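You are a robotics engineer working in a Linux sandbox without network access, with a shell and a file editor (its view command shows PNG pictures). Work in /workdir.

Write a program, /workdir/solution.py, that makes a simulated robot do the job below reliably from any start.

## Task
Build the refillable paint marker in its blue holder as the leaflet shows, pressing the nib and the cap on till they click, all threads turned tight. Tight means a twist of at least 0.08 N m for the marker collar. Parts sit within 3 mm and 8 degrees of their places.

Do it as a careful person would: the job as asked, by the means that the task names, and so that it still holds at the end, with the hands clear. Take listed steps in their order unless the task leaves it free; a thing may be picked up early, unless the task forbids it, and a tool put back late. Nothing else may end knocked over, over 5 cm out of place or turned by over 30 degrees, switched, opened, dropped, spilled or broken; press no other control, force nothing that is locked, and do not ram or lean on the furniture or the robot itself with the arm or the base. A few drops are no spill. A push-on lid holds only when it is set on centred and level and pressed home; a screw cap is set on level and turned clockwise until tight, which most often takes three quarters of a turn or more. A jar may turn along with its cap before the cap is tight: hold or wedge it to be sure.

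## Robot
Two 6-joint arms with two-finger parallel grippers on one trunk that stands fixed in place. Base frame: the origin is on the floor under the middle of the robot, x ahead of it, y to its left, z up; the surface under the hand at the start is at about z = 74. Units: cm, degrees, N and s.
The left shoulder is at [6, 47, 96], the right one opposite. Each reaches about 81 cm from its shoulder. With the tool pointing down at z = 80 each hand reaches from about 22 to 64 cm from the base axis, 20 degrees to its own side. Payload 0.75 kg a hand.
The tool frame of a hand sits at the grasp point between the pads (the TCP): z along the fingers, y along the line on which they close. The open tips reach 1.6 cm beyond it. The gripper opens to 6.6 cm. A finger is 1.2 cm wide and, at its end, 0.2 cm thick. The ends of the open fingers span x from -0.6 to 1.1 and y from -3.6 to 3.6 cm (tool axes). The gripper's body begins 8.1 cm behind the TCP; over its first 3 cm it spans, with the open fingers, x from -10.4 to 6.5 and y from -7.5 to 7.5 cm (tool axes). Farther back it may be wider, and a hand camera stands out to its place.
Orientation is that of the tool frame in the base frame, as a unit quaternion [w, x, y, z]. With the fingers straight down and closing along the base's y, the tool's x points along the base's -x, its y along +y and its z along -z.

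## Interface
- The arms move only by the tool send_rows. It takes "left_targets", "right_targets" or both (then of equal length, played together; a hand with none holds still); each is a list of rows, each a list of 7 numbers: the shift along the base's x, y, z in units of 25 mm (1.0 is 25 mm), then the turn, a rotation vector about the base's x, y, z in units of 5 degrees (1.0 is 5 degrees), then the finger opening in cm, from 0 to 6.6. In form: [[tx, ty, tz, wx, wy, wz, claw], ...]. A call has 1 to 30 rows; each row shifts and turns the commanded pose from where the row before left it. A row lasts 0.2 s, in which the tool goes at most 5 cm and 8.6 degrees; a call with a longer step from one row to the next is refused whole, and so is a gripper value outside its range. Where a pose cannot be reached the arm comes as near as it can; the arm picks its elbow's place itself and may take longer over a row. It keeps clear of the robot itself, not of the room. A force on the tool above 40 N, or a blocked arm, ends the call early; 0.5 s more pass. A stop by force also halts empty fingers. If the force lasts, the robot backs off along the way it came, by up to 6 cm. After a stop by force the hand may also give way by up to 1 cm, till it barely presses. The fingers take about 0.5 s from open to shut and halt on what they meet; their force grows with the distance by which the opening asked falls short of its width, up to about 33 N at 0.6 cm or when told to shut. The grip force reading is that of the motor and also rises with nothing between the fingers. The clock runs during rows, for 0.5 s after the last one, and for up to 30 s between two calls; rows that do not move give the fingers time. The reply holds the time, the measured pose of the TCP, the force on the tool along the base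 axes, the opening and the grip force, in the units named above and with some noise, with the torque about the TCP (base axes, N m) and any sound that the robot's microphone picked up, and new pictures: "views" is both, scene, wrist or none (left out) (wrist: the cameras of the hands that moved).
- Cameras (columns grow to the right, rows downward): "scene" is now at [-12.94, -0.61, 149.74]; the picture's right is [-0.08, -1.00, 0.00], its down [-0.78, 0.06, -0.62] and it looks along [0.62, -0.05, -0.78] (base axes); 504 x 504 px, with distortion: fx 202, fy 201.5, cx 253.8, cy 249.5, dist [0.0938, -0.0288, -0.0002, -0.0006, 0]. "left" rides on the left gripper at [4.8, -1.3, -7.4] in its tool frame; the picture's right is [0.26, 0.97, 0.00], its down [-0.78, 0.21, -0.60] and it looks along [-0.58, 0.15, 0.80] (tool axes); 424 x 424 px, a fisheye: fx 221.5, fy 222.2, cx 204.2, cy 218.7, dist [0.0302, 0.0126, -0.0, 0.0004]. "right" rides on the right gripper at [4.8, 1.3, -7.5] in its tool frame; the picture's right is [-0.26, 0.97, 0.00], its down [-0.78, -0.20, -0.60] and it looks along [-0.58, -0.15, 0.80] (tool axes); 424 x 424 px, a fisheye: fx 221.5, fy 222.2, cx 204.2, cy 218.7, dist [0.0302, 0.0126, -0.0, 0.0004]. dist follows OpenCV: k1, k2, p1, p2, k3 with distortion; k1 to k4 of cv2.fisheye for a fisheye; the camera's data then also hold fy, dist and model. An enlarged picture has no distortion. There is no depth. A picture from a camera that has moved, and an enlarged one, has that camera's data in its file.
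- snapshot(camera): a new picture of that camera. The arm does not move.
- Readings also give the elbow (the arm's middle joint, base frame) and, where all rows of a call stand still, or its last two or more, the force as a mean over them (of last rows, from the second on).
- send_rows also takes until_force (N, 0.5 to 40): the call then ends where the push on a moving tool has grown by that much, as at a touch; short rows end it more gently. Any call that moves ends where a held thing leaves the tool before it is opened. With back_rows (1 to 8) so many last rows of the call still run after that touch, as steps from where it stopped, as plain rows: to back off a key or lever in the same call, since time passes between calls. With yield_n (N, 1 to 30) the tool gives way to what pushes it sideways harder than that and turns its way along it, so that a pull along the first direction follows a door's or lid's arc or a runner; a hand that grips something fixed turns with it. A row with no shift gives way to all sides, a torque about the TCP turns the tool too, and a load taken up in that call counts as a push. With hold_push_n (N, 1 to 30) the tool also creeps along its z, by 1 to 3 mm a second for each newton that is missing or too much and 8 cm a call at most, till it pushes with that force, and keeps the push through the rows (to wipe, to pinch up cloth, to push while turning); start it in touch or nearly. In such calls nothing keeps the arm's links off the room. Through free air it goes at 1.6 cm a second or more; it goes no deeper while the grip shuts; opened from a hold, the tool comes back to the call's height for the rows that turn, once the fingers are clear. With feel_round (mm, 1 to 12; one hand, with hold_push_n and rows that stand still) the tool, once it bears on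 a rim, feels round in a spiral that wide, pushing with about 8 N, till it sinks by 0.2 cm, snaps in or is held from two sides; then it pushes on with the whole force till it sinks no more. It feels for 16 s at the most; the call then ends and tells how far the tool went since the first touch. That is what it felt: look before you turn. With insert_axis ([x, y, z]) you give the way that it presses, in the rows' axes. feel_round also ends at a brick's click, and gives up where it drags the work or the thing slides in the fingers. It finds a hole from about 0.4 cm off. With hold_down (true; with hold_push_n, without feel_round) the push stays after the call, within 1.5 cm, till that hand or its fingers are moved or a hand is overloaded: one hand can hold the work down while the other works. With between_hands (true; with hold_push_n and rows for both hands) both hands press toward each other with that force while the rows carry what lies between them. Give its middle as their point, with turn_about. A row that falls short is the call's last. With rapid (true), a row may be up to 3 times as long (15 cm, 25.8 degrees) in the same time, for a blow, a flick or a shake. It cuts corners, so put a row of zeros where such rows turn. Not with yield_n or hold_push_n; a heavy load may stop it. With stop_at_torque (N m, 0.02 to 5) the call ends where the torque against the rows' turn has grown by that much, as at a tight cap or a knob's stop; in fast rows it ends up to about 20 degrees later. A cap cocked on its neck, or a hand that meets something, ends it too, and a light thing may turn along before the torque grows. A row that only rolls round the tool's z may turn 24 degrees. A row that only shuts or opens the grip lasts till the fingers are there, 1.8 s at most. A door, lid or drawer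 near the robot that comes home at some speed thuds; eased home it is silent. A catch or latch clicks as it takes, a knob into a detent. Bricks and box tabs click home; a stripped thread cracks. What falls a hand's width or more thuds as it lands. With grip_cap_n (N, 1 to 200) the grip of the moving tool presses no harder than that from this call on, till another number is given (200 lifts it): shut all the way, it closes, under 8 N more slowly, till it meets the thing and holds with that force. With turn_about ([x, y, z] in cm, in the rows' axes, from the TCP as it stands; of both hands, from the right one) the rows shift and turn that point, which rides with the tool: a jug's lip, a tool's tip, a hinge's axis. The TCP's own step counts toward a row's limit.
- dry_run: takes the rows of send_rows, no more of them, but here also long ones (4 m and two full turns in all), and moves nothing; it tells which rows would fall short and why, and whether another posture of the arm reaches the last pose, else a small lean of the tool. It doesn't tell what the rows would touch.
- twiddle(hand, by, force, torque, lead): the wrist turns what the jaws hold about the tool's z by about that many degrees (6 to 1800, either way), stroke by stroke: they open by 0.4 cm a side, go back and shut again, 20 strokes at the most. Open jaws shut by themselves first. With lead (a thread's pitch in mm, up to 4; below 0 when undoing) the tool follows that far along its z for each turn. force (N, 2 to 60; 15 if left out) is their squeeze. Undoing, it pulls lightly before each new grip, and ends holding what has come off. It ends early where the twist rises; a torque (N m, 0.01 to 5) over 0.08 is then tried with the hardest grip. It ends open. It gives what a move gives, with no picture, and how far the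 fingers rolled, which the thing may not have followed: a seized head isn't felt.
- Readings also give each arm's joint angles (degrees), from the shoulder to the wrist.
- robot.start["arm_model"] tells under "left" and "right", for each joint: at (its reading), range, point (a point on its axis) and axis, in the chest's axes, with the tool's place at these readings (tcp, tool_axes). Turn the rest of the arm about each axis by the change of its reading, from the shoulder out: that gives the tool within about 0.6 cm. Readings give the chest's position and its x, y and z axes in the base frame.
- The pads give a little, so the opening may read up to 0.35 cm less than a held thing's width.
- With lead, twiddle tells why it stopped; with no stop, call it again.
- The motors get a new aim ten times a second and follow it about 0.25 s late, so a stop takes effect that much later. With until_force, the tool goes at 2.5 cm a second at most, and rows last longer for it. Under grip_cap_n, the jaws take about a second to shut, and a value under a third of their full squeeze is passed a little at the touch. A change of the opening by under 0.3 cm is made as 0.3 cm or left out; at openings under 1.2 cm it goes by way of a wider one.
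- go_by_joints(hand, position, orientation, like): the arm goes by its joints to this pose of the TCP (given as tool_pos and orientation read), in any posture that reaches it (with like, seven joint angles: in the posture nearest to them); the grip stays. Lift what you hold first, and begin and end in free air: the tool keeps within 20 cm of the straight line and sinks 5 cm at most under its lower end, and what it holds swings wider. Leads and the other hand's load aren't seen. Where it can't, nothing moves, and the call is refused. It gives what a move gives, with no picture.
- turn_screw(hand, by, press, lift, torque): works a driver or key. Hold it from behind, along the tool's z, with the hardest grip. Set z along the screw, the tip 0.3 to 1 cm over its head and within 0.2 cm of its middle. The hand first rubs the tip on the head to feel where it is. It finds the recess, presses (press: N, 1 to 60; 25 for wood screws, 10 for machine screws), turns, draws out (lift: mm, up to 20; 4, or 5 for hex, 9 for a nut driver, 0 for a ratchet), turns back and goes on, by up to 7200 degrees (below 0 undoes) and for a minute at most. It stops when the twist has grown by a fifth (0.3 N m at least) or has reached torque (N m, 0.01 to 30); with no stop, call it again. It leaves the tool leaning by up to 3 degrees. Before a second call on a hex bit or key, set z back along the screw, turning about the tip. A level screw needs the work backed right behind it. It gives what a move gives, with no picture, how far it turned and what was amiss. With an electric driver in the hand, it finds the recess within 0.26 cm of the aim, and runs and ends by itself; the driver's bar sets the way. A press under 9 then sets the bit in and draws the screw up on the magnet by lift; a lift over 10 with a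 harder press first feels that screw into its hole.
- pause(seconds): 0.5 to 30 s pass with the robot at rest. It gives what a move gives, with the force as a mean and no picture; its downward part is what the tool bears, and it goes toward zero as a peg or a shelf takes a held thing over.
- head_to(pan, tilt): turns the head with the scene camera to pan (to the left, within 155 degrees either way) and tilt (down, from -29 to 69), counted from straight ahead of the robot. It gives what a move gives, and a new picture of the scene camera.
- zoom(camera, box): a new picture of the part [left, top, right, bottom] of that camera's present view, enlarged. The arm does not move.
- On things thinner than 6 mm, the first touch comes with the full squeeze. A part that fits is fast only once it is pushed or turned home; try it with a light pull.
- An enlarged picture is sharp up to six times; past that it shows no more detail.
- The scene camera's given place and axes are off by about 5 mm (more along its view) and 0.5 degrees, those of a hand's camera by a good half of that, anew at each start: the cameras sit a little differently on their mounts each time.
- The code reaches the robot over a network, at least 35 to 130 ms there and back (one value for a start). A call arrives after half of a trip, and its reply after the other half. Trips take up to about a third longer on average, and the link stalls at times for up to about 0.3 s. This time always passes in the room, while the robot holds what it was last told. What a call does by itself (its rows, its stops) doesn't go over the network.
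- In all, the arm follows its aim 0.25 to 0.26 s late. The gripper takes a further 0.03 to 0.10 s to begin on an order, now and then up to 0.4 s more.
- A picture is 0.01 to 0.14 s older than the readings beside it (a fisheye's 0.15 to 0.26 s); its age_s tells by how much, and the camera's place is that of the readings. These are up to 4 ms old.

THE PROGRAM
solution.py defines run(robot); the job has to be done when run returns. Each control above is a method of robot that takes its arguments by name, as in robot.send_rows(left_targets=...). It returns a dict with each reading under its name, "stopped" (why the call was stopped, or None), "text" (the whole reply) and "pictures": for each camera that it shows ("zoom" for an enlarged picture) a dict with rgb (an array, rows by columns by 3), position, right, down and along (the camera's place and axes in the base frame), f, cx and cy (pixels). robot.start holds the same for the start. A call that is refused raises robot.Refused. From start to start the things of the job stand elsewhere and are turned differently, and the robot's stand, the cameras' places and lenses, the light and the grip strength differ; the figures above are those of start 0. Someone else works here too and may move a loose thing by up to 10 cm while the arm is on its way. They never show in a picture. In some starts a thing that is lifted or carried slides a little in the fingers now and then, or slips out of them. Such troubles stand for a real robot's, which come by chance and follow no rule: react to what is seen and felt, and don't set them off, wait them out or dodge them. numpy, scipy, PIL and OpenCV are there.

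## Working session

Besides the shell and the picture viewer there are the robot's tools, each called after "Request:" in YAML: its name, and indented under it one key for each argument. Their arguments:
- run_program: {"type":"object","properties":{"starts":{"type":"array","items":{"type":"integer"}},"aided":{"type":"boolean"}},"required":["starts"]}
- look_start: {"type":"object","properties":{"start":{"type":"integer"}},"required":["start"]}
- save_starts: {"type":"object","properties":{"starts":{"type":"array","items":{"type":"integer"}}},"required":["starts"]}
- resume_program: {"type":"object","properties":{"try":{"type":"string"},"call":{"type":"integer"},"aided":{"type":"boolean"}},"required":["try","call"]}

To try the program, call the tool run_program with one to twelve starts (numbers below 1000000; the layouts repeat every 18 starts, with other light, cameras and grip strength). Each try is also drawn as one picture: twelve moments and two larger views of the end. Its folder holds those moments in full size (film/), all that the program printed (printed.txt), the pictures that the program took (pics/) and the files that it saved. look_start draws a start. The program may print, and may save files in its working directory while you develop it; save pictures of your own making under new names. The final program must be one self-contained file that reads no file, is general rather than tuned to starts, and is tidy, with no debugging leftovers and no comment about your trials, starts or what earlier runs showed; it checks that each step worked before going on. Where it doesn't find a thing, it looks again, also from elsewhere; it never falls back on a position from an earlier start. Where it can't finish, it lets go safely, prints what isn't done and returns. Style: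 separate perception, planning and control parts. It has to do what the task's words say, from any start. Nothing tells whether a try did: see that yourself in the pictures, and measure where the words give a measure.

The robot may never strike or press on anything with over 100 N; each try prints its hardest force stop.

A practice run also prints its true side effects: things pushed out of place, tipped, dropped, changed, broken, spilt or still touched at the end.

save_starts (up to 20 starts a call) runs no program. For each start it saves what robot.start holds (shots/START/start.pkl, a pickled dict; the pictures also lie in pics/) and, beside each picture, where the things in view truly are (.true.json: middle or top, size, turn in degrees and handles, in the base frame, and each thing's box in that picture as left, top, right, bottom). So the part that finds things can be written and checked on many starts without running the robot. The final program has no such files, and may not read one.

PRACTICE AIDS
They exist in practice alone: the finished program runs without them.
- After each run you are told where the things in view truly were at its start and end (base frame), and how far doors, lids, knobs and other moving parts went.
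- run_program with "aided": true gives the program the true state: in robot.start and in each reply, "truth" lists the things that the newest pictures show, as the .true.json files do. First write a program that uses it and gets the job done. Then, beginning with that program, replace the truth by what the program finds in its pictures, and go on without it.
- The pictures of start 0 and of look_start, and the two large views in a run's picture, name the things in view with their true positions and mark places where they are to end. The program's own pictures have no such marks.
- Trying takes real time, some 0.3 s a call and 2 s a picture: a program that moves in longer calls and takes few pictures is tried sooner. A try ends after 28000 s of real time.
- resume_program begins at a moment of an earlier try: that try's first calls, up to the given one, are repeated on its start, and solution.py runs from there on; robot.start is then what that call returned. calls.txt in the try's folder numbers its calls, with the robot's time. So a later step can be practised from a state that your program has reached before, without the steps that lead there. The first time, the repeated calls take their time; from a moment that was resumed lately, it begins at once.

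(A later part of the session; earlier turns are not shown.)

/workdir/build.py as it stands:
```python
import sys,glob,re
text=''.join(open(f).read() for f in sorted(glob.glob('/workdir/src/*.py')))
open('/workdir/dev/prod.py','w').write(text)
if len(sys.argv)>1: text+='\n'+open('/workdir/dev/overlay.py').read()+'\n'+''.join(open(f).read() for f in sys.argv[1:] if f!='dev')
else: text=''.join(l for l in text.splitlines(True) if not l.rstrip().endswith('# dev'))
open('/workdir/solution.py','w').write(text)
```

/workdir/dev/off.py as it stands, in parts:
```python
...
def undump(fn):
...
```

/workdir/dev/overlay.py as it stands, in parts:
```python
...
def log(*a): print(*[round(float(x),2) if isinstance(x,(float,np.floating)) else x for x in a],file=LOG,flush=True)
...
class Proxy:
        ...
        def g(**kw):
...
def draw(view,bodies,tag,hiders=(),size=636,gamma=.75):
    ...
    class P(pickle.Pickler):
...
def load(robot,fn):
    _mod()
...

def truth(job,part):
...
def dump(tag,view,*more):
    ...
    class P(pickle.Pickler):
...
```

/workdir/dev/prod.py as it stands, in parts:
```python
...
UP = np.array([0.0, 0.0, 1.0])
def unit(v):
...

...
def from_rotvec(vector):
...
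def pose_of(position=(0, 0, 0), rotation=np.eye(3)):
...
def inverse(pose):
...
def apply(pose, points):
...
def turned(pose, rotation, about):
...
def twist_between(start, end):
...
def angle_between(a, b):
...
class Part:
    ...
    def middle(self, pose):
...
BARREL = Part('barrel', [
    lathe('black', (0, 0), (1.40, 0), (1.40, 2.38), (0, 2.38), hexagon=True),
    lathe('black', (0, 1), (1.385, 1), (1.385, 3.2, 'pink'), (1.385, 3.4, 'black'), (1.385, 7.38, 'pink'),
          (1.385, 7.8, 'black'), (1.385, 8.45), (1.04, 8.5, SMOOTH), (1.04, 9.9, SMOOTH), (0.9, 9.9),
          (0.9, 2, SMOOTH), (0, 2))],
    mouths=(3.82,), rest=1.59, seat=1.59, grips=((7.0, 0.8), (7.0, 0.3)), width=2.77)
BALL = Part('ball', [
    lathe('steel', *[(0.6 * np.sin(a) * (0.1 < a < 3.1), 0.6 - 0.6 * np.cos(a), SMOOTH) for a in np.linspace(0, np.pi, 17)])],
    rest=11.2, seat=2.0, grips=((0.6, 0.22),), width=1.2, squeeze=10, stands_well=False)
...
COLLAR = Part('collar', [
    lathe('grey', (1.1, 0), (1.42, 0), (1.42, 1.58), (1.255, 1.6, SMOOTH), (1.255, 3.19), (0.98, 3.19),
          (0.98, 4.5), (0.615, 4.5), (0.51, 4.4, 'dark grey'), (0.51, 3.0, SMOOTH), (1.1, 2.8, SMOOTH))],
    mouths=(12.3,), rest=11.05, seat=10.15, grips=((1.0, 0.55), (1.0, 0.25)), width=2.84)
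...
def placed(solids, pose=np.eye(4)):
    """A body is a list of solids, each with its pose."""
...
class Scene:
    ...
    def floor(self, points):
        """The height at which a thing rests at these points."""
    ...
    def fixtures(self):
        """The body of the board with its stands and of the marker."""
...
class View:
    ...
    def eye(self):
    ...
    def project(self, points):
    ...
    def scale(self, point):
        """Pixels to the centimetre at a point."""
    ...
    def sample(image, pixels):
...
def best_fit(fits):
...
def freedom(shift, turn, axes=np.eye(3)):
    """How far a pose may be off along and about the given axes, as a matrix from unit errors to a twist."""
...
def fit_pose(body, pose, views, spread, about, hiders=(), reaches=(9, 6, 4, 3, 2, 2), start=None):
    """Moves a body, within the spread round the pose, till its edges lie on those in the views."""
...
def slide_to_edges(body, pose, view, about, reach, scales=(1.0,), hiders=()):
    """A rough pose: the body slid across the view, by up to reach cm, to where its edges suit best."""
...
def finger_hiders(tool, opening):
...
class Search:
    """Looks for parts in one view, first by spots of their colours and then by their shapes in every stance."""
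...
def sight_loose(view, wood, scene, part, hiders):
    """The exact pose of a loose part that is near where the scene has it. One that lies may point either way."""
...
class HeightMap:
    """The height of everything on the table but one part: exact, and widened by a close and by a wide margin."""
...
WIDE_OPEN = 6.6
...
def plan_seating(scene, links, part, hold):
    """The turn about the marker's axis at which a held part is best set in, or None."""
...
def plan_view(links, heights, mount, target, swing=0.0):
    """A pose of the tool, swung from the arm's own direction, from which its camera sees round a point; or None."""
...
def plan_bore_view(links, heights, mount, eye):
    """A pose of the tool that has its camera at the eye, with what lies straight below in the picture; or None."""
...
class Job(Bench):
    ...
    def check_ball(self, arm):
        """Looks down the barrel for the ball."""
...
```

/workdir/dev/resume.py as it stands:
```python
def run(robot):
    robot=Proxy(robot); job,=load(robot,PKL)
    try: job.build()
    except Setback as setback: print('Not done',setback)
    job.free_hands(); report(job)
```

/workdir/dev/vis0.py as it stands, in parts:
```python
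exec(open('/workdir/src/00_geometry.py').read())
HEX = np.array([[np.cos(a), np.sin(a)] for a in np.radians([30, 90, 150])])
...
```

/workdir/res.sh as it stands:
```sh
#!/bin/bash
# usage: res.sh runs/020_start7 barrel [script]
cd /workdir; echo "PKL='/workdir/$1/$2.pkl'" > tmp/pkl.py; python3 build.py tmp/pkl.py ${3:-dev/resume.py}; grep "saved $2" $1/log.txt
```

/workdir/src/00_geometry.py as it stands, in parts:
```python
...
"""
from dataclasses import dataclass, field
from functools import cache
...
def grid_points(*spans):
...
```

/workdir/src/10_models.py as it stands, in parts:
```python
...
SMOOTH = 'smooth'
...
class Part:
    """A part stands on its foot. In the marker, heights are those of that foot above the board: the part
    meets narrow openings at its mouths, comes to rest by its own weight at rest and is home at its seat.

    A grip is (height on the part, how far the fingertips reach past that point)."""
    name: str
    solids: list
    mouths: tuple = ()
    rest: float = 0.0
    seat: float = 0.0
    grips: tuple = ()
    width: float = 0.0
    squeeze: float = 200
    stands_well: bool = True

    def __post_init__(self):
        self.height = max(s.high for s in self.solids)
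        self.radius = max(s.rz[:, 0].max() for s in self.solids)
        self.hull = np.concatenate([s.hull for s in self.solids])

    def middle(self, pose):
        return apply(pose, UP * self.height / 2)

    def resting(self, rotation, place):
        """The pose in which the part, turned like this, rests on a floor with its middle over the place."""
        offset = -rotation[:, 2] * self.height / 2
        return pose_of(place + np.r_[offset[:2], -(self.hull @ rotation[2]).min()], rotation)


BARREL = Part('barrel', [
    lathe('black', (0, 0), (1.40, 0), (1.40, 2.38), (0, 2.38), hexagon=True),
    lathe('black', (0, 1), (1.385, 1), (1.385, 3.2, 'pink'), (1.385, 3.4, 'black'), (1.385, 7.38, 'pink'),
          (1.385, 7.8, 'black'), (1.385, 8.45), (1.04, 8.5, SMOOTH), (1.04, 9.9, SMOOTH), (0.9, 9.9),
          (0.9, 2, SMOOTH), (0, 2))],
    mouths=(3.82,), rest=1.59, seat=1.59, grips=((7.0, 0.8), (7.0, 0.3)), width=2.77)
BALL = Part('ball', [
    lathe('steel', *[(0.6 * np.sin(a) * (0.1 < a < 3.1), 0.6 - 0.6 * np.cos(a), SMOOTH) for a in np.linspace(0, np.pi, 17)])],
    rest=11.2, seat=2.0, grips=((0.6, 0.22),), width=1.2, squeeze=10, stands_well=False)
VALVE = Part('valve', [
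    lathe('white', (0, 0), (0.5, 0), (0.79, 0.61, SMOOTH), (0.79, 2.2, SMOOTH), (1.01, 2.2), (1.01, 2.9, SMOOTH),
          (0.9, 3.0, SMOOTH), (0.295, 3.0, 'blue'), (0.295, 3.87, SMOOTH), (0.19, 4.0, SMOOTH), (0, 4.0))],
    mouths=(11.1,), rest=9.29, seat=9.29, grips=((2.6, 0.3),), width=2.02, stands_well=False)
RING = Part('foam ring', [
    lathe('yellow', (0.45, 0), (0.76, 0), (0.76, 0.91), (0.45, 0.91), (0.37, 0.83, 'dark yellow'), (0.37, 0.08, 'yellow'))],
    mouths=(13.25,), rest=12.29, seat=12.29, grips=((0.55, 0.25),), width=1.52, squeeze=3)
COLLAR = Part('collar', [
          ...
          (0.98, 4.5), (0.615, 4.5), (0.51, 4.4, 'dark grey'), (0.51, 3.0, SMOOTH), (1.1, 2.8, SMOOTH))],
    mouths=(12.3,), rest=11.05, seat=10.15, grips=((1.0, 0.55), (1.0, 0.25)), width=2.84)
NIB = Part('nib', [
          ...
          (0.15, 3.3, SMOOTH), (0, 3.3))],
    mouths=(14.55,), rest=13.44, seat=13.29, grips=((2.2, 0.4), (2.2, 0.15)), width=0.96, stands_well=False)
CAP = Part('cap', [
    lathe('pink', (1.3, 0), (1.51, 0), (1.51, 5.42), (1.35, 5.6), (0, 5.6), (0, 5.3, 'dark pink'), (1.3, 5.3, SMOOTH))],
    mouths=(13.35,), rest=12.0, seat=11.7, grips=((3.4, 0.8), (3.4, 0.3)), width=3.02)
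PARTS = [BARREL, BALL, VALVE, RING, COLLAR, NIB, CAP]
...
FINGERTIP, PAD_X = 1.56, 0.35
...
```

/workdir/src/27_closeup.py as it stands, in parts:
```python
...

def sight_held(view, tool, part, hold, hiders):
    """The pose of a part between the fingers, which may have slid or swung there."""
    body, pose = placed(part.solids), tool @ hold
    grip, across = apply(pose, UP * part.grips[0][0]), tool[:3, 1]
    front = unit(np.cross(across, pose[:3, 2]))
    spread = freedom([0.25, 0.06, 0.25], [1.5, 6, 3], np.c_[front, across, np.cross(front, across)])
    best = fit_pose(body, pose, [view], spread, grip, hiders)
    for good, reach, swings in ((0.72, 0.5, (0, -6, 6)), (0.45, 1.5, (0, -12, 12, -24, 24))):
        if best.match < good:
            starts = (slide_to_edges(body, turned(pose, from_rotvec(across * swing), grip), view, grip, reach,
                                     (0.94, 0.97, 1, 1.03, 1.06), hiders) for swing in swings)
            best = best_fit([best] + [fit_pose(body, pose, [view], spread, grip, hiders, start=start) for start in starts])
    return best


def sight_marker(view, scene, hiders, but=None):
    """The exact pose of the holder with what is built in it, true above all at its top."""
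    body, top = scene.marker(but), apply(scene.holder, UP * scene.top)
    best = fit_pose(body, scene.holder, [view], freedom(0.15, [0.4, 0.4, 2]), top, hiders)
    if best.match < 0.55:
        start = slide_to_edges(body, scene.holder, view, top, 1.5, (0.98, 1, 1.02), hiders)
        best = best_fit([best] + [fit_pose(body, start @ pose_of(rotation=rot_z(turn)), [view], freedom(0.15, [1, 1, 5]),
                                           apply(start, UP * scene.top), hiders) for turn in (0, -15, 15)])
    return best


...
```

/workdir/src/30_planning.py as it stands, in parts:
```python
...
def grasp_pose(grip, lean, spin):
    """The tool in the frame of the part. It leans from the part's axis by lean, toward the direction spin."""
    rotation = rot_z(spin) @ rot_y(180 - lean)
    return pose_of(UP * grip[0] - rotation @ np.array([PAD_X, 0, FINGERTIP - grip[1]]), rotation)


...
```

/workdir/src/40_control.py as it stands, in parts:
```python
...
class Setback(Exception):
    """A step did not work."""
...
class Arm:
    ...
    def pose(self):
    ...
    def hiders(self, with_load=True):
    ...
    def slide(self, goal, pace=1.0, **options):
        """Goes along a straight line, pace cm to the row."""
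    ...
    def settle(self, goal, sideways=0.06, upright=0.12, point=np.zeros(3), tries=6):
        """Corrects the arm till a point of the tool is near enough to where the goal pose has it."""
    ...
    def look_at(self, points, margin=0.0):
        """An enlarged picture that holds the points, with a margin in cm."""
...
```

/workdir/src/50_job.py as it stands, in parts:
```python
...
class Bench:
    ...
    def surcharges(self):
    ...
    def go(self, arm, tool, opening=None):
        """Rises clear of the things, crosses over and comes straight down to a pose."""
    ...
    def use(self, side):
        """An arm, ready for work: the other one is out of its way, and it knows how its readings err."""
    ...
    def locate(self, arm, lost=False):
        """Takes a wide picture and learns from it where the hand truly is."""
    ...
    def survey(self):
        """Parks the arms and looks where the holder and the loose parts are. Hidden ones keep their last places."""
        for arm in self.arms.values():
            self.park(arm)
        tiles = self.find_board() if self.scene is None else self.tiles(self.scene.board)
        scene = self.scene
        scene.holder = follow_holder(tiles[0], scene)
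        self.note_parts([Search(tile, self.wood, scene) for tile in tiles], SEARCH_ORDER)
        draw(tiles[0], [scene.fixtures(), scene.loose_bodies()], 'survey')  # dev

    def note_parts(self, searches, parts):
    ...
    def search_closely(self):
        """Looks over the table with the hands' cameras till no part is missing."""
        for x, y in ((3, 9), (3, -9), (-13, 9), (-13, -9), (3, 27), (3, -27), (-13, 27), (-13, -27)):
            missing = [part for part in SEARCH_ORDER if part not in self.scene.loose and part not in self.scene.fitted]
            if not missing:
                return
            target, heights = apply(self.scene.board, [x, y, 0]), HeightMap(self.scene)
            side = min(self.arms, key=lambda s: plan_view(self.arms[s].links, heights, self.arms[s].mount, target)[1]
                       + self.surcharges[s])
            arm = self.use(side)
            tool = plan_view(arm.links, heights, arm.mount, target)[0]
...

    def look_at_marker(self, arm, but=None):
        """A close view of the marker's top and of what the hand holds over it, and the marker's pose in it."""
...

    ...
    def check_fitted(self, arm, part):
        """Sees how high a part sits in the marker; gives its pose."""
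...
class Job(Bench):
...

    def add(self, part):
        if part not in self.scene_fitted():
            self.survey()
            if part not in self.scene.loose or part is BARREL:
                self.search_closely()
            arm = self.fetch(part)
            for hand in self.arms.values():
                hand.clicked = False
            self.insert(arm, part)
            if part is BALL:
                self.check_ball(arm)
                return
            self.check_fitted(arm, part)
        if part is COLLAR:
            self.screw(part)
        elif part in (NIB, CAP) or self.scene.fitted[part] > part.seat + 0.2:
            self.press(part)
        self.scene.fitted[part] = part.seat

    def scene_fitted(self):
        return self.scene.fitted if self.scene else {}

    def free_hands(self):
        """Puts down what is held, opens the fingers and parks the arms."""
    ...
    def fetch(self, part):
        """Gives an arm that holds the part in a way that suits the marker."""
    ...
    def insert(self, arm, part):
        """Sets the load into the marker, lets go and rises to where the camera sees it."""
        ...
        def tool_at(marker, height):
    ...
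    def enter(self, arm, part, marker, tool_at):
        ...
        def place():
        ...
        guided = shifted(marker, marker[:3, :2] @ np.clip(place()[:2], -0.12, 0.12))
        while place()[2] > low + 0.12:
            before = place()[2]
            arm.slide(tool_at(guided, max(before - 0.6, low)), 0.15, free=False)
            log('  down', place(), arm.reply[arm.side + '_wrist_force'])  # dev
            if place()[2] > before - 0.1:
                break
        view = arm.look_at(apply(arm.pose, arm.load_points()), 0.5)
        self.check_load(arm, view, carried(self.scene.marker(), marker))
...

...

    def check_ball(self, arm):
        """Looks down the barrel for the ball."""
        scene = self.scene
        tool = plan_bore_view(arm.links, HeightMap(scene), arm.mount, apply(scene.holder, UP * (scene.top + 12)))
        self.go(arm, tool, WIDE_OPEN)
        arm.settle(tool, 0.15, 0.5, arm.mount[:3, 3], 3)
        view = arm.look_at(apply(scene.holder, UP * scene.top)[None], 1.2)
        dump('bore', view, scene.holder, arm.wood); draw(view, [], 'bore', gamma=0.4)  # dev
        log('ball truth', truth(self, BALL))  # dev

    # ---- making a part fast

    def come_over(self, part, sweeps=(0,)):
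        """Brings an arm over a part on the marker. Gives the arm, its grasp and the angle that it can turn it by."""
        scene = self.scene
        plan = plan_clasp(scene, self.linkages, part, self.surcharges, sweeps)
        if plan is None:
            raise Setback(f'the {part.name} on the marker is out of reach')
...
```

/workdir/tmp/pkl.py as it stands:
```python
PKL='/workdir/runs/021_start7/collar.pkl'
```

```bash
cd /workdir && grep -hE "^  gap|^loose" runs/021_start7/log.txt runs/023*/log.txt | paste - - | awk '{print $(NF>0?2:0), $0}' | sed -E 's/\[[^]]*\]//g' | awk '{print $5,$6,$1}' | sort | tr '\n' ';'; echo; grep -h "^marker" runs/023*/log.txt | sed -E 's/\[/ /;s/\].*//' | awk '{n++;x+=$3;y+=$4;z+=$5;zz+=$5*$5} END{print n,x/n,y/n,z/n,sqrt(zz/n-z*z/n/n)}'; python3 - <<'E'
import json,glob
for f in glob.glob('/workdir/shots/0/pics/*scene.true.json'):
    d=json.load(open(f)); d=d if isinstance(d,list) else d.get('things',d)
    for t in d: print({k:v for k,v in t.items() if k in('name','size','centre')})
E
```

```text
ball 0.59 -0.28;ball 0.72 -0.08;ball 0.81 0.0;ball 0.99 0.18;barrel 0.05 1.77;barrel 0.61 0.13;barrel 0.72 0.2;barrel 0.75 0.19;cap 0.79 0.18;cap 0.85 0.24;cap 0.87 0.13;cap 0.87 0.19;cap 0.91 0.24;collar 0.54 0.44;collar 0.74 0.05;collar 0.74 0.06;collar 0.77 0.08;collar 0.78 0.1;collar 0.8 0.1;foam ring -0.01;foam ring -0.02;foam ring -0.03;foam ring 0.01;foam ring 0.02;nib 0.88 0.15;nib 0.93 0.1;nib 0.94 0.01;nib 1.0 0.07;valve 0.82 0.25;valve 0.93 0.14;valve 0.95 0.15;valve 0.98 0.21;
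101 -0.0291089 0.000693069 0.070396 0.047239
{'name': 'marker barrel', 'centre': [32.3, 14.5, 80.1], 'size': [2.8, 3.2, 9.9]}
{'name': 'mixing ball', 'centre': [32.5, 6.5, 76.8], 'size': [1.2, 1.2, 1.2]}
{'name': 'marker valve', 'centre': [51.7, 10.0, 77.2], 'size': [2.0, 2.0, 4.0]}
{'name': 'foam ring', 'centre': [50.9, -19.3, 75.6], 'size': [1.5, 1.5, 0.9]}
{'name': 'marker collar', 'centre': [30.1, -11.8, 77.4], 'size': [2.8, 2.8, 4.5]}
{'name': 'felt nib', 'centre': [36.9, -5.5, 76.8], 'size': [1.0, 1.0, 3.3]}
{'name': 'broad marker cap', 'centre': [44.2, -26.5, 78.0], 'size': [3.0, 3.0, 5.6]}
{'name': 'marker holder', 'centre': [44.5, -7.5, 77.1], 'size': [10.4, 10.4, 3.8]}
{'name': 'marker parts board', 'centre': [39.5, -7.5, 75.8], 'size': [45.0, 26.0, 3.6]}
{'name': 'marker leaflet', 'centre': [67.2, -11.3, 87.3], 'size': [42.0, 19.3, 26.5]}
```

```bash
cd /workdir && export OMP_NUM_THREADS=1; cat > tmp/h.py <<'E'
exec(open('/workdir/dev/off.py').read())
for name in sys.argv[1:]:
  R=[]
  for fn in sorted(glob.glob('/workdir/runs/023*/v*loose_'+name+'*.pkl')):
    view,wood,scene,part,tool,width=undump(fn); hiders=finger_hiders(tool,width)
    f0=sight_loose(view,wood,scene,part,hiders)
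    if f0.match<.6: continue
    row=[]
    for sr,sz in ((1,1),(1.01,1),(1.02,1),(1.01,1.01),(1,1.01),(1.01,.99)):
        M=np.diag([sr,sr,sz,1]); f=fit_pose(placed(part.solids,M),f0.pose,[view],freedom(.4,[3,3,10]),part.middle(f0.pose),hiders+scene.fixtures()[1:-1],(9,6,4,3,2,2))
        row+=[f.match,apply(f.pose@M,part.hull)[:,2].min()-scene.floor(part.middle(f.pose)),angle_between(f.pose[:3,2],UP) if f.pose[2,2]>.9 else np.nan]
    R.append(row)
  print(name,len(R),np.nanmean(R,axis=0).reshape(-1,3).round(2).tolist())
E
python3 tmp/h.py barrel valve foam collar nib cap
```

```text
barrel 3 [[0.7, 0.18, 0.2], [0.69, -0.03, 0.19], [0.7, -0.15, 0.39], [0.7, 0.01, 0.21], [0.69, 0.1, 0.37], [0.7, 0.02, 0.4]]
valve 3 [[0.9, 0.18, 0.64], [0.9, 0.1, 0.36], [0.9, 0.01, 0.2], [0.9, 0.05, 0.64], [0.9, 0.14, 0.92], [0.9, 0.14, 0.2]]
foam 4 [[0.94, -0.01, 0.26], [0.94, -0.09, 0.16], [0.94, -0.17, 0.14], [0.95, -0.11, 0.25], [0.94, -0.04, 0.42], [0.94, -0.08, 0.15]]
collar 4 [[0.78, 0.09, 0.38], [0.75, 0.02, 0.35], [0.73, -0.03, 0.39], [0.77, -0.06, 0.38], [0.74, -0.01, 0.46], [0.73, 0.12, 0.36]]
nib 3 [[0.94, 0.08, 0.5], [0.94, -0.03, 0.59], [0.95, -0.14, 1.0], [0.94, -0.05, 0.5], [0.94, 0.06, 0.65], [0.93, -0.02, 1.03]]
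cap 4 [[0.86, 0.18, 0.44], [0.86, 0.1, 0.3], [0.82, -0.04, 0.17], [0.86, 0.04, 0.44], [0.83, 0.11, 0.59], [0.8, 0.16, 0.19]]
```

```bash
cd /workdir && grep -hE "^  enter|^  down|^LEG" runs/023_start3/log.txt runs/023_start0/log.txt | cut -c1-110; grep -hE "  press" runs/023_start3/log.txt runs/023_start2/log.txt | cut -c1-100
```

```text
LEG barrel right 1.33 lean 20.18 None
  enter [0.25 0.2  4.96] -> [0.19 0.16 3.95] RIM [-7.6, -7.7, 4.7]
  enter [0.1  0.1  4.44] -> [0.19 0.13 3.88] RIM [-5.7, -5.5, 3.0]
  enter [0.11 0.15 4.53] -> [-0.14 -0.16  3.13] IN [-5.4, -5.0, -0.8]
  down [-0.12 -0.15  2.3 ] [8.1, 7.2, -0.8]
  down [-0.09 -0.13  1.83] [2.2, 1.5, 1.9]
  down seen [-0.11  0.    1.75]
LEG ball right 0.57 lean 30.0 None
LEG valve left 1.64 lean 29.54 None
  enter [ 0.05 -0.   11.49] -> [ 0.01  0.03 10.6 ] IN [-0.2, -0.6, 2.6]
  down [ 0.1  -0.19 10.65] [2.2, -1.9, 2.0]
  down seen [ 0.11 -0.2  10.65]
  enter [ 0.06 -0.06 11.55] -> [-0.1   0.11 10.38] IN [-5.9, 6.5, -0.3]
  down [-0.18  0.05  9.88] [9.2, -9.5, -1.4]
  down [-0.16  0.07  9.74] [-1.8, 3.4, 3.2]
  down seen [-0.14  0.06  9.74]
LEG foam ring left 1.03 lean 30.87 None
  enter [-0.05  0.05 13.13] -> [-0.1   0.1  13.06] IN [-3.4, 3.2, 1.6]
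  down [-0.29  0.16 12.37] [-3.6, 4.2, -0.4]
  down seen [-0.36  0.18 12.41]
LEG collar right 0.65 lean 30.29 None
  enter [ 0.05 -0.   12.52] -> [-0.05 -0.11 11.71] IN [-4.0, -2.4, 1.0]
  down [-0.04 -0.08 11.07] [6.1, 5.0, 1.1]
  down seen [-0.06 -0.08 11.06]
LEG nib right 0.82 lean 30.71 None
  enter [ 0.02  0.09 15.22] -> [-0.05  0.05 14.02] IN [0.9, 0.3, 2.6]
  down [-0.01  0.05 13.61] [5.3, 5.8, -1.1]
  down seen [ 0.12  0.1  13.56]
LEG cap right 0.78 lean 30.01 None
  enter [ 0.04  0.04 13.9 ] -> [ 0.01 -0.11 12.61] IN [-4.4, -4.4, -0.5]
  down [-0.01 -0.03 11.89] [5.0, 7.0, 1.7]
  down seen [-0.02 -0.04 11.89]
LEG barrel right 2.09 lean 30.13 None
  enter [0.1  0.15 4.33] -> [-0.12 -0.08  3.35] IN [-2.4, -3.3, 1.0]
  down [-0.08 -0.05  2.77] [1.1, 1.2, 2.1]
  down [-0.01 -0.08  2.19] [0.7, 1.7, 2.3]
  down [-0.05 -0.05  1.74] [0.3, 1.1, 1.7]
  down seen [ 0.05 -0.02  1.76]
LEG ball right 0.5 lean 20.0 None
LEG valve left 1.68 lean 29.67 None
  enter [ 0.09 -0.12 12.02] -> [ 0.02  0.1  10.58] IN [-5.4, 6.1, -0.1]
  down [ 0.11 -0.09 10.06] [8.0, -10.4, -0.2]
  down [ 0.01 -0.03  9.9 ] [2.9, -5.7, -1.1]
  down [ 0.09 -0.09  9.95] [5.8, -8.9, -1.6]
  down seen [ 0.1  -0.09  9.98]
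LEG foam ring right 0.64 lean 11.03 None
  enter [ 0.06  0.05 13.53] -> [ 0.05  0.06 13.28] RIM [0.0, -0.8, 2.5]
  enter [ 0.05  0.08 13.82] -> [ 0.05  0.15 13.26] RIM [-1.3, -1.5, 1.4]
  enter [ 0.02  0.04 13.62] -> [-0.06  0.07 13.11] RIM [-1.1, -1.7, 1.3]
  enter [ 0.04  0.09 13.93] -> [-0.01  0.03 12.86] IN [-1.5, -1.6, 1.0]
  down [ 0.04  0.12 12.53] [5.7, 7.8, 0.0]
  down seen [ 0.47  0.47 12.02]
LEG collar right 0.72 lean 9.98 None
  enter [ 0.09  0.05 12.89] -> [-0.06 -0.04 11.71] IN [-3.8, -2.2, 0.6]
  down [-0.   -0.03 11.12] [6.3, 6.7, 0.7]
  down seen [-0.   -0.03 11.12]
LEG nib right 0.61 lean 10.66 None
  enter [ 0.03  0.02 15.05] -> [-0.02  0.02 14.01] IN [-2.5, -2.9, -0.3]
  down [ 0.07  0.14 13.42] [7.5, 7.3, 0.8]
  down seen [-0.03 -0.07 13.56]
LEG cap right 0.6 lean 9.87 None
  enter [ 0.07  0.09 14.21] -> [ 0.13  0.15 13.42] RIM [-6.4, -6.8, 7.1]
  enter [ 0.04  0.01 13.73] -> [-0.01  0.01 13.  ] IN [0.3, -0.3, 2.6]
  down [ 0.04  0.03 12.59] [6.8, 7.1, -0.6]
  down [-0.08 -0.02 12.12] [6.1, 6.4, -0.6]
  down seen [-0.08 -0.02 12.12]
  press 2.0 [-0.1  -0.07 -0.33] [2.2, 1.3, 5.0] 0.71 None
  press 4.5 [-0.14 -0.09 -0.33] [-3.2, -3.1, 8.0] 0.71 None
  press 7.0 [-0.08 -0.03 -0.35] [-4.3, -4.1, 11.3] 0.71 None
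  press 9.5 [-0.14 -0.1  -0.44] [-2.1, -0.9, 12.7] 0.71 snap
  press 2.0 [-0.01 -0.03 -0.04] [1.4, 1.2, 5.6] 2.91 None
  press 4.5 [-0.03 -0.05 -0.05] [-1.7, -2.7, 8.1] 2.91 None
  press 7.0 [-0.07 -0.1  -0.15] [-3.0, -3.1, 9.6] 2.91 snap
  press 2.0 [ 0.07  0.11 -0.02] [0.0, 0.8, 8.1] 0.72 None
  press 4.5 [-0.    0.02 -0.03] [4.8, 4.7, 12.0] 0.72 None
  press 7.0 [-0.04 -0.07 -0.03] [4.7, 5.8, 13.5] 0.72 None
  press 9.5 [-0.1  -0.12 -0.13] [3.1, 3.6, 14.9] 0.72 snap
  press 2.0 [ 0.06  0.06 -0.13] [4.2, 3.4, 10.0] 2.92 None
  press 4.5 [ 0.01 -0.03 -0.19] [1.7, 2.7, 11.1] 2.92 snap
```

```bash
cd /workdir && python3 - <<'E'
p='src/10_models.py'; s=open(p).read()
def rep(a,b,n=1):
    global s
    assert s.count(a)>=1,a
    s=s.replace(a,b)
rep("(1.40, 0), (1.40, 2.38)","(1.41, 0), (1.41, 2.38)")
rep("1.385,","1.395,"); rep("(1.04, 8.5, SMOOTH), (1.04, 9.9, SMOOTH)","(1.047, 8.5, SMOOTH), (1.047, 9.9, SMOOTH)")
rep("""(0.5, 0), (0.79, 0.61, SMOOTH), (0.79, 2.2, SMOOTH), (1.01, 2.2), (1.01, 2.9, SMOOTH),
          (0.9, 3.0, SMOOTH), (0.295, 3.0, 'blue'), (0.295, 3.87, SMOOTH)""","""(0.51, 0), (0.8, 0.61, SMOOTH), (0.8, 2.2, SMOOTH), (1.025, 2.2), (1.025, 2.9, SMOOTH),
          (0.915, 3.0, SMOOTH), (0.3, 3.0, 'blue'), (0.3, 3.87, SMOOTH)""")
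rep("(0.76, 0), (0.76, 0.91)","(0.757, 0), (0.757, 0.91)")
rep("(1.51, 0), (1.51, 5.42), (1.35, 5.6)","(1.528, 0), (1.528, 5.42), (1.365, 5.6)")
rep("""    stands_well: bool = True
""","""    stands_well: bool = True
    squashes: tuple = (1.0,)
""")
rep("width=1.52, squeeze=3)","width=1.52, squeeze=3,\n    squashes=(0.92, 0.88, 0.96, 1.0))")
rep("width=0.96, stands_well=False)","width=0.96, stands_well=False,\n    squashes=(0.89, 0.94, 1.0))")
rep("""how far the fingertips reach past that point).\"\"\"""","""how far the fingertips reach past that point). A soft part keeps only one of
    the shares in squashes of its width between the fingers.\"\"\"""")
rep("rest=12.0, seat=11.7","rest=11.85, seat=11.72")
open(p,'w').write(s)

p='src/27_closeup.py'; s=open(p).read()
a=s.index("def sight_held"); b=s.index("def sight_marker")
s=s[:a]+'''def squashed(part, direction, share):
    """The body of a part that is pressed flat along a direction of its frame, and bulges a little across it."""
    along = unit(direction * [1, 1, 0])
    across = np.cross(UP, along)
    return placed(part.solids, pose_of(rotation=np.eye(3) + (1 - share) * (np.outer(across, across) / 4 - np.outer(along, along))))


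def sight_held(view, tool, part, hold, hiders):
    """The pose of a part between the fingers, which may have slid or swung there."""
    bodies, pose = [squashed(part, hold[1, :3], share) for share in part.squashes], tool @ hold
    grip, across = apply(pose, UP * part.grips[0][0]), tool[:3, 1]
    front = unit(np.cross(across, pose[:3, 2]))
    spread = freedom([0.2, 0.06, 0.2], [1.5, 6, 3], np.c_[front, across, np.cross(front, across)])
    fits = [fit_pose(body, pose, [view], spread, grip, hiders) for body in bodies]
    for good, reach, swings in ((0.78, 0.5, (0, -6, 6)), (0.5, 1.5, (0, -12, 12, -24, 24, -40, 40))):
        if best_fit(fits).match < good:
            starts = [slide_to_edges(bodies[0], turned(pose, from_rotvec(across * swing), grip), view, grip, reach,
                                     (0.94, 0.97, 1, 1.03, 1.06), hiders) for swing in swings]
            fits += [fit_pose(body, pose, [view], spread * 3 * reach, grip, hiders, start=start)
                     for start in starts for body in bodies]
    return max(fits, key=lambda fit: fit.match - 0.1 * np.linalg.norm(part.middle(fit.pose) - part.middle(pose)))


'''+s[b:]
open(p,'w').write(s)

p='src/50_job.py'; s=open(p).read()
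rep("""        while place()[2] > low + 0.12:
            before = place()[2]
            arm.slide(tool_at(guided, max(before - 0.6, low)), 0.15, free=False)
            log('  down', place(), arm.reply[arm.side + '_wrist_force'])  # dev
            if place()[2] > before - 0.1:
                break
""","""        stalls = 0
        while place()[2] > low + 0.12 and stalls < 2:
            before = place()[2]
            arm.slide(tool_at(guided, max(before - 0.6, low) - 0.15 * stalls), 0.15, free=False)
            log('  down', place(), arm.reply[arm.side + '_wrist_force'])  # dev
            stalls += place()[2] > before - 0.1
""")
open(p,'w').write(s)
E
python3 build.py dev; export OMP_NUM_THREADS=1; cat > tmp/g2.py <<'E'
exec(open('/workdir/dev/off.py').read())
for fn in sorted(glob.glob('/workdir/runs/'+sys.argv[1]+'*/v*held_'+sys.argv[2]+'*.pkl')):
    view,tool,part,hold,width,hid=undump(fn); t0=time.time()
    f=sight_held(view,tool,part,hold,finger_hiders(tool,width)+hid); h=inverse(tool)@f.pose
    print(fn[18:40],width,round(f.match,2),twist_between(hold,h),h[:3,3],round(time.time()-t0,1))
E
python3 tmp/g2.py 023 foam;  python3 tmp/g2.py 023 nib
cat > tmp/i.py <<'E'
exec(open('/workdir/dev/off.py').read())
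for fn in sorted(glob.glob('/workdir/runs/*/v*bore.pkl')):
    view,holder,wood=undump(fn)
    c=view.project(apply(holder,UP*11.5)); r=0.6*view.scale(apply(holder,UP*11.5)); g=cv2.GaussianBlur(view.rgb,(0,0),1.5).min(axis=2)
    x,y=c.astype(int); r=int(r); sub=g[y-r:y+r,x-r:x+r]; print(fn,c,r,sub.max(),np.percentile(sub,[5,50,90]),np.exp(wood)-6,view.eye-holder[:3,3])
E
python3 tmp/i.py
python3 - <<'E'
exec(open('/workdir/dev/off.py').read())
B={b[0]:b[1:] for b in pickle.load(open('boards.pkl','rb'))}; P=pickle.load(open('poses.pkl','rb'))
H=B[6][0]
for (n,k),p in P.items():
    if n==6: print(k,(inverse(H)@p)[:3,3],p[:3,2])
print(H[:3,3], B[6][2][:3,3]-H[:3,3])
E
```

```text
start0/v017_held_foam_ 1.26 0.87 [-0.01 -0.03 -0.13  0.89  1.54  0.63] [ 0.33 -0.02  1.67] 0.1
start0/v018_held_foam_ 1.26 0.85 [ 0.01  0.01 -0.01  1.36  0.73  0.68] [ 0.33 -0.02  1.67] 0.1
start0/v019_held_foam_ 1.26 0.86 [ 0.01  0.   -0.01  1.81  0.63  0.35] [ 0.33 -0.02  1.67] 0.1
start0/v020_held_foam_ 1.26 0.84 [ 0.01 -0.   -0.01  1.76  0.93  0.44] [ 0.33 -0.02  1.67] 0.1
start0/v021_held_foam_ 1.26 0.89 [ 0.03 -0.   -0.04  2.45  0.83  0.59] [ 0.34 -0.02  1.67] 0.1
start2/v019_held_foam_ 1.33 0.88 [ 0.28  0.03 -0.17 -1.2   1.02 -0.52] [1.09 0.02 1.6 ] 0.5
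start2/v020_held_foam_ 1.33 0.85 [ 0.17 -0.06 -0.35 -0.37 -0.21 -0.49] [1.07 0.02 1.61] 0.1
start2/v021_held_foam_ 1.33 0.8 [ 0.27 -0.09 -0.53 -0.15  0.71  0.05] [1.07 0.01 1.59] 0.1
start2/v022_held_foam_ 1.33 0.86 [ 0.31 -0.08 -0.55 -0.19  3.5  -0.11] [1.04 0.02 1.64] 0.0
start2/v023_held_foam_ 1.33 0.7 [  0.08  -0.06  -0.4   -0.33 -10.43   0.18] [0.79 0.05 1.83] 0.7
start2/v027_held_foam_ 1.38 0.81 [-0.05  0.04  0.03 -0.03  0.4  -0.4 ] [0.7  0.04 1.8 ] 0.0
start2/v028_held_foam_ 1.38 0.77 [ 0.04 -0.01 -0.07 -0.94 -0.12 -1.82] [0.72 0.03 1.76] 0.7
start3/v021_held_foam_ 1.12 0.84 [ 0.12  0.04 -0.01 -0.13  0.65 -0.68] [0.75 0.04 1.82] 0.0
start3/v022_held_foam_ 1.36 0.88 [ 0.05 -0.05 -0.08 -0.42  0.    0.26] [0.82 0.02 1.68] 0.1
start0/v042_held_nib.p 0.72 0.81 [-0.02 -0.05  0.01  1.01 -1.33 -0.51] [ 0.7  -0.04  3.34] 0.0
start0/v043_held_nib.p 0.72 0.68 [ 0.07 -0.03 -0.09  0.79  0.47 -0.43] [ 0.76 -0.01  3.31] 0.6
start2/v052_held_nib.p 0.73 0.92 [-0.21  0.    0.2   0.21 -3.16  0.19] [ 0.9  -0.02  3.38] 0.0
start2/v053_held_nib.p 0.73 0.88 [-0.05 -0.03  0.06  0.16 -1.21 -0.05] [0.9  0.01 3.38] 0.1
start3/v046_held_nib.p 0.71 0.87 [-0.02  0.04 -0.02 -0.77  0.32  0.66] [1.55 0.04 3.07] 0.1
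start3/v047_held_nib.p 0.71 0.88 [-0.01 -0.07  0.    0.51 -0.56 -0.3 ] [1.56 0.03 3.08] 0.1
/workdir/runs/023_start0/v009_bore.pkl [243.72 255.32] 30 176 [ 2.  4. 27.] [170. 136.  98.] [ 0.08 -0.08 23.45]
/workdir/runs/023_start2/v011_bore.pkl [174.18 242.27] 33 211 [ 4.  6. 41.] [172. 144. 111.] [ 0.    0.01 23.31]
/workdir/runs/023_start3/v011_bore.pkl [253.92 243.64] 32 204 [ 3.  5. 46.] [185. 151. 108.] [-0.01 -0.14 23.22]
barrel [-6.38 13.52  0.  ] [0. 0. 1.]
ball [-11.94  14.02   1.  ] [-0.  0.  1.]
valve [-8.06  8.2   0.  ] [-0. -0.  1.]
foam ring [ 9.14 10.42 -1.2 ] [0. 0. 1.]
collar [-9.38  3.98  0.  ] [0. 0. 1.]
nib [-7.01 -7.24 -0.  ] [-0. -0.  1.]
cap [0.87 9.5  0.  ] [-0.  0.  1.]
[44.18 -7.49 75.2 ] [15.99 11.02 -1.2 ]
```

```bash
cd /workdir && python3 - <<'E'
import re
p='src/10_models.py'; s=open(p).read()
def rep(a,b):
    global s
    assert a in s,a
    s=s.replace(a,b)
rep("grips=((7.0, 0.8), (7.0, 0.3))","grips=((7.0, 0.8, 0), (7.0, 0.3, 0))")
rep("grips=((0.6, 0.22),)","grips=((0.6, 0.22, 0),)")
rep("grips=((2.6, 0.3),)","grips=((2.6, 0.3, 0),)")
rep("grips=((0.55, 0.25),), width=1.52, squeeze=3,\n    squashes","grips=((0.55, 0.25, 0), (0.6, 0.2, 0.3), (0.6, 0.2, -0.3)),\n    width=1.52, squeeze=3, squashes")
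rep("grips=((1.0, 0.55), (1.0, 0.25))","grips=((1.0, 0.55, 0), (1.0, 0.25, 0))")
rep("grips=((2.2, 0.4), (2.2, 0.15))","grips=((2.2, 0.4, 0), (2.2, 0.15, 0))")
rep("grips=((3.4, 0.8), (3.4, 0.3))","grips=((3.4, 0.8, 0), (3.4, 0.3, 0))")
rep("""    A grip is (height on the part, how far the fingertips reach past that point). A soft part keeps only one of
    the shares in squashes of its width between the fingers.""","""    A grip is (height on the part, how far the fingertips reach past that point, how far it lies off the pads' middle).
    Between the fingers, a soft part keeps only a share of its width, one of its squashes.""")
open(p,'w').write(s)
p='src/30_planning.py'; s=open(p).read()
rep("np.array([PAD_X, 0, FINGERTIP - grip[1]])","np.array([PAD_X + grip[2], 0, FINGERTIP - grip[1]])")
open(p,'w').write(s)
E
python3 build.py dev; export OMP_NUM_THREADS=1; python3 tmp/f.py 6
cat > dev/e6.py <<'E'
def run(robot):
    robot=Proxy(robot); job,=load(robot,PKL); job.check_ball(job.arms['left'])
E
./res.sh runs/020_start7 barrel dev/e6.py
```

```text
[ 6.   47.   95.98]
 6 | barr r20/0.1 | ball r20/0.0 | valv r20/0.0 | foam l20/8.6>U r10/0.1 | coll r10/0.1 [r10 120] | nib r10/0.2 [r10 0] | cap l40/1.1 [r10 0] 6
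saved barrel 37
```

Request:
resume_program:
  try: "runs/020_start7"
  call: 37

```text
start 7: the program crashed; ended at 70 s after 1 calls; force stops 0; side effects: none; picture: runs/024_start7/film.png
truly, at the start (base frame, cm): marker barrel middle [32.6, -5.2, 80.1], turned -84.0 degrees; mixing ball middle [27.5, 21.5, 76.8], turned 90.0 degrees; marker valve middle [30.6, 14.4, 77.2], turned 96.0 degrees; foam ring middle [46.6, 17.5, 75.6], turned -2.0 degrees; marker collar middle [27.2, -2.4, 77.4], turned -33.0 degrees; felt nib middle [35.4, 15.1, 76.8], turned 17.0 degrees; broad marker cap middle [44.0, -4.4, 78.0], turned 9.0 degrees; marker holder middle [39.5, 7.5, 77.1], turned -90.0 degrees; marker parts board middle [34.5, 7.5, 75.8], turned -90.0 degrees; marker leaflet middle [67.8, 12.0, 87.3], turned -75.0 degrees
truly, at the end (base frame, cm): marker barrel middle [39.5, 7.6, 81.7], turned -90.0 degrees; marker valve middle [30.6, 14.4, 77.2], turned 96.0 degrees; foam ring middle [46.6, 17.5, 75.6], turned -2.0 degrees; marker collar middle [27.2, -2.4, 77.4], turned -33.0 degrees; felt nib middle [35.4, 15.1, 76.8], turned 17.0 degrees; broad marker cap middle [44.0, -4.4, 78.0], turned 9.0 degrees; marker holder middle [39.5, 7.5, 77.1], turned -90.0 degrees; marker parts board middle [34.5, 7.5, 75.8], turned -90.0 degrees; marker leaflet middle [67.8, 12.0, 87.3], turned -75.0 degrees
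Traceback (most recent call last):
  File "solution.py", line 2063, in run
    robot=Proxy(robot); job,=load(robot,PKL); job.check_ball(job.arms['left'])
                                              ~~~~~~~~~~~~~~^^^^^^^^^^^^^^^^^^
  File "solution.py", line 1931, in check_ball
    self.go(arm, tool, WIDE_OPEN)
    ~~~~~~~^^^^^^^^^^^^^^^^^^^^^^
  File "solution.py", line 1564, in go
    arm.follow(transit(arm.links, heights, arm.joints, arm.links.joints(shifted(tool, UP * above)),
    ~~~~~~~~~~^^^^^^^^^^^^^^^^^^^^^^^^^^^^^^^^^^^^^^^^^^^^^^^^^^^^^^^^^^^^^^^^^^^^^^^^^^^^^^^^^^^^^
  File "solution.py", line 1423, in follow
    self.send(self.stepped(aims) + aims[-1:] * rest, **options)
    ~~~~~~~~~^^^^^^^^^^^^^^^^^^^^^^^^^^^^^^^^^^^^^^^^^^^^^^^^^^
  File "solution.py", line 1398, in send
    self.clicked = (self.clicked or 'snap' in sound or 'click' in sound) and 'pop' not in sound
                    ^^^^^^^^^^^^
AttributeError: 'Arm' object has no attribute 'clicked'
```

```bash
cd /workdir && python3 tmp/i.py
```

```text
/workdir/runs/023_start0/v009_bore.pkl [243.72 255.32] 30 176 [ 2.  4. 27.] [170. 136.  98.] [ 0.08 -0.08 23.45]
/workdir/runs/023_start2/v011_bore.pkl [174.18 242.27] 33 211 [ 4.  6. 41.] [172. 144. 111.] [ 0.    0.01 23.31]
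/workdir/runs/023_start3/v011_bore.pkl [253.92 243.64] 32 204 [ 3.  5. 46.] [185. 151. 108.] [-0.01 -0.14 23.22]
```

```bash
cd /workdir && cat > dev/e6.py <<'E'
def run(robot):
    robot=Proxy(robot); job,=load(robot,PKL); job.arms['left'].clicked=False; job.check_ball(job.arms['left'])
E
./res.sh runs/020_start7 barrel dev/e6.py
```

```text
saved barrel 37
```

Request:
resume_program:
  try: "runs/020_start7"
  call: 37

```text
start 7: the program ran to its end; ended at 70 s after 2 calls; force stops 0; side effects: none; picture: runs/025_start7/film.png
truly, at the start (base frame, cm): marker barrel middle [32.6, -5.2, 80.1], turned -84.0 degrees; mixing ball middle [27.5, 21.5, 76.8], turned 90.0 degrees; marker valve middle [30.6, 14.4, 77.2], turned 96.0 degrees; foam ring middle [46.6, 17.5, 75.6], turned -2.0 degrees; marker collar middle [27.2, -2.4, 77.4], turned -33.0 degrees; felt nib middle [35.4, 15.1, 76.8], turned 17.0 degrees; broad marker cap middle [44.0, -4.4, 78.0], turned 9.0 degrees; marker holder middle [39.5, 7.5, 77.1], turned -90.0 degrees; marker parts board middle [34.5, 7.5, 75.8], turned -90.0 degrees; marker leaflet middle [67.8, 12.0, 87.3], turned -75.0 degrees
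truly, at the end (base frame, cm): marker barrel middle [39.5, 7.6, 81.7], turned -90.0 degrees; marker valve middle [30.6, 14.4, 77.2], turned 96.0 degrees; foam ring middle [46.6, 17.5, 75.6], turned -2.0 degrees; marker collar middle [27.2, -2.4, 77.4], turned -33.0 degrees; felt nib middle [35.4, 15.1, 76.8], turned 17.0 degrees; broad marker cap middle [44.0, -4.4, 78.0], turned 9.0 degrees; marker holder middle [39.5, 7.5, 77.1], turned -90.0 degrees; marker parts board middle [34.5, 7.5, 75.8], turned -90.0 degrees; marker leaflet middle [67.8, 12.0, 87.3], turned -75.0 degrees
```

```bash
cd /workdir && python3 tmp/i.py; python3 mont.py /tmp/m.jpg 2 400 runs/025_start7/d*bore.jpg runs/021_start7/d*bore.jpg
```

```text
/workdir/runs/023_start0/v009_bore.pkl [243.72 255.32] 30 176 [ 2.  4. 27.] [170. 136.  98.] [ 0.08 -0.08 23.45]
/workdir/runs/023_start2/v011_bore.pkl [174.18 242.27] 33 211 [ 4.  6. 41.] [172. 144. 111.] [ 0.    0.01 23.31]
/workdir/runs/023_start3/v011_bore.pkl [253.92 243.64] 32 204 [ 3.  5. 46.] [185. 151. 108.] [-0.01 -0.14 23.22]
/workdir/runs/025_start7/v001_bore.pkl [195.79 251.04] 33 31 [ 3.  9. 23.] [155. 125.  94.] [ 0.03  0.03 23.28]
```

View /tmp/m.jpg

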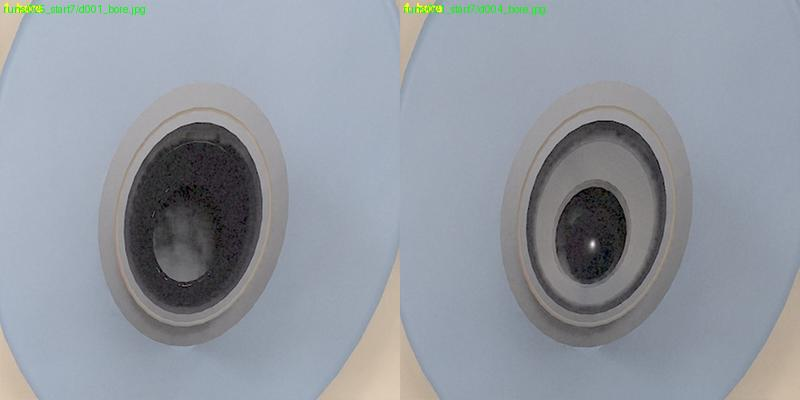

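```bash
cd /workdir && python3 - <<'E'
p='src/27_closeup.py'; s=open(p).read()
def rep(a,b):
    global s
    assert a in s,a
    s=s.replace(a,b)
s+='''

def ball_in_bore(view, wood, mouth):
    """Whether a view straight down the barrel shows the ball's glint; the empty bore is black."""
    spots = view.project(mouth + grid_points((-0.4, 0.4, 41), (-0.4, 0.4, 41), (0, 0, 1)))
    brightest = view.sample(cv2.GaussianBlur(view.rgb, (0, 0), 1.5), spots[None]).min(axis=2).max()
    log('bore', brightest, np.exp(wood.mean()))  # dev
    return brightest > 0.55 * np.exp(wood.mean())
'''
open(p,'w').write(s)
p='src/50_job.py'; s=open(p).read()
a=s.index("    def add(self"); b=s.index("        if part is COLLAR:\n            self.screw")
s=s[:a]+'''    def add(self, part):
        """Gets a part onto the marker, unless it is there already, and makes it fast."""
        if self.scene is None or part not in self.scene.fitted:
            self.survey()
            if part not in self.scene.loose or part is BARREL:
                self.search_closely()
            if part in self.scene.loose:
                arm = self.fetch(part)
                self.insert(arm, part)
            else:
                arm = self.view_from_above(apply(self.scene.holder, UP * self.scene.top))
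                self.scene.fitted[part] = part.rest
            if part is BALL:
                self.check_ball(arm)
                return
            self.check_fitted(arm, part)
'''+s[b:]
rep("""    def scene_fitted(self):
        return self.scene.fitted if self.scene else {}

""","")
rep("""        scene = self.scene
        turn = plan_seating(""","""        scene = self.scene
        for hand in self.arms.values():
            hand.clicked = False
        turn = plan_seating(""")
a=s.index("            target, heights = apply(self.scene.board"); b=s.index("    def look_at_marker")
s=s[:a]+'''            target = apply(self.scene.board, [x, y, 0])
            with suppress(Setback):
                arm = self.view_from_above(target)
                views = [self.locate(arm)[0], arm.look_at(target[None], 12.0)]
                self.note_parts([Search(view, arm.wood, self.scene, arm.hiders()) for view in views], missing)

    def view_from_above(self, target):
        """Brings the arm that suits best to where its camera sees round a point; gives that arm."""
        def planned(arm):
            return plan_view(arm.links, HeightMap(self.scene), arm.mount, target)

        arm = self.use(min(self.arms, key=lambda side: planned(self.arms[side])[1] + self.surcharges[side]))
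        tool = planned(arm)[0]
        if tool is None:
            raise Setback('no hand gets a view there')
        self.go(arm, tool, WIDE_OPEN)
        return arm

'''+s[b:]
a=s.index("    def check_ball("); b=s.index("    # ---- making a part fast")
s=s[:a]+'''    def check_ball(self, arm):
        """Looks down the barrel for the ball."""
        mouth = apply(self.scene.holder, UP * self.scene.top)
        for height in (12, 9, 16):
            tool = plan_bore_view(arm.links, HeightMap(self.scene), arm.mount, mouth + UP * height)
            if tool is not None:
                self.go(arm, tool, WIDE_OPEN)
                arm.settle(tool, 0.15, 0.5, arm.mount[:3, 3], 3)
                view = arm.look_at(mouth[None], 1.2)
                dump('bore', view, self.scene.holder, arm.wood); draw(view, [], 'bore', gamma=0.4)  # dev
                log('ball truth', truth(self, BALL))  # dev
                if ball_in_bore(view, arm.wood, mouth):
                    return
        del self.scene.fitted[BALL]
        raise Setback('the ball is not in the barrel')

'''+s[b:]
open(p,'w').write(s)
p='src/00_geometry.py'; s=open(p).read()
rep("from dataclasses","from contextlib import suppress\nfrom dataclasses")
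open(p,'w').write(s)
E
python3 build.py dev
```

```text
(no output)
```

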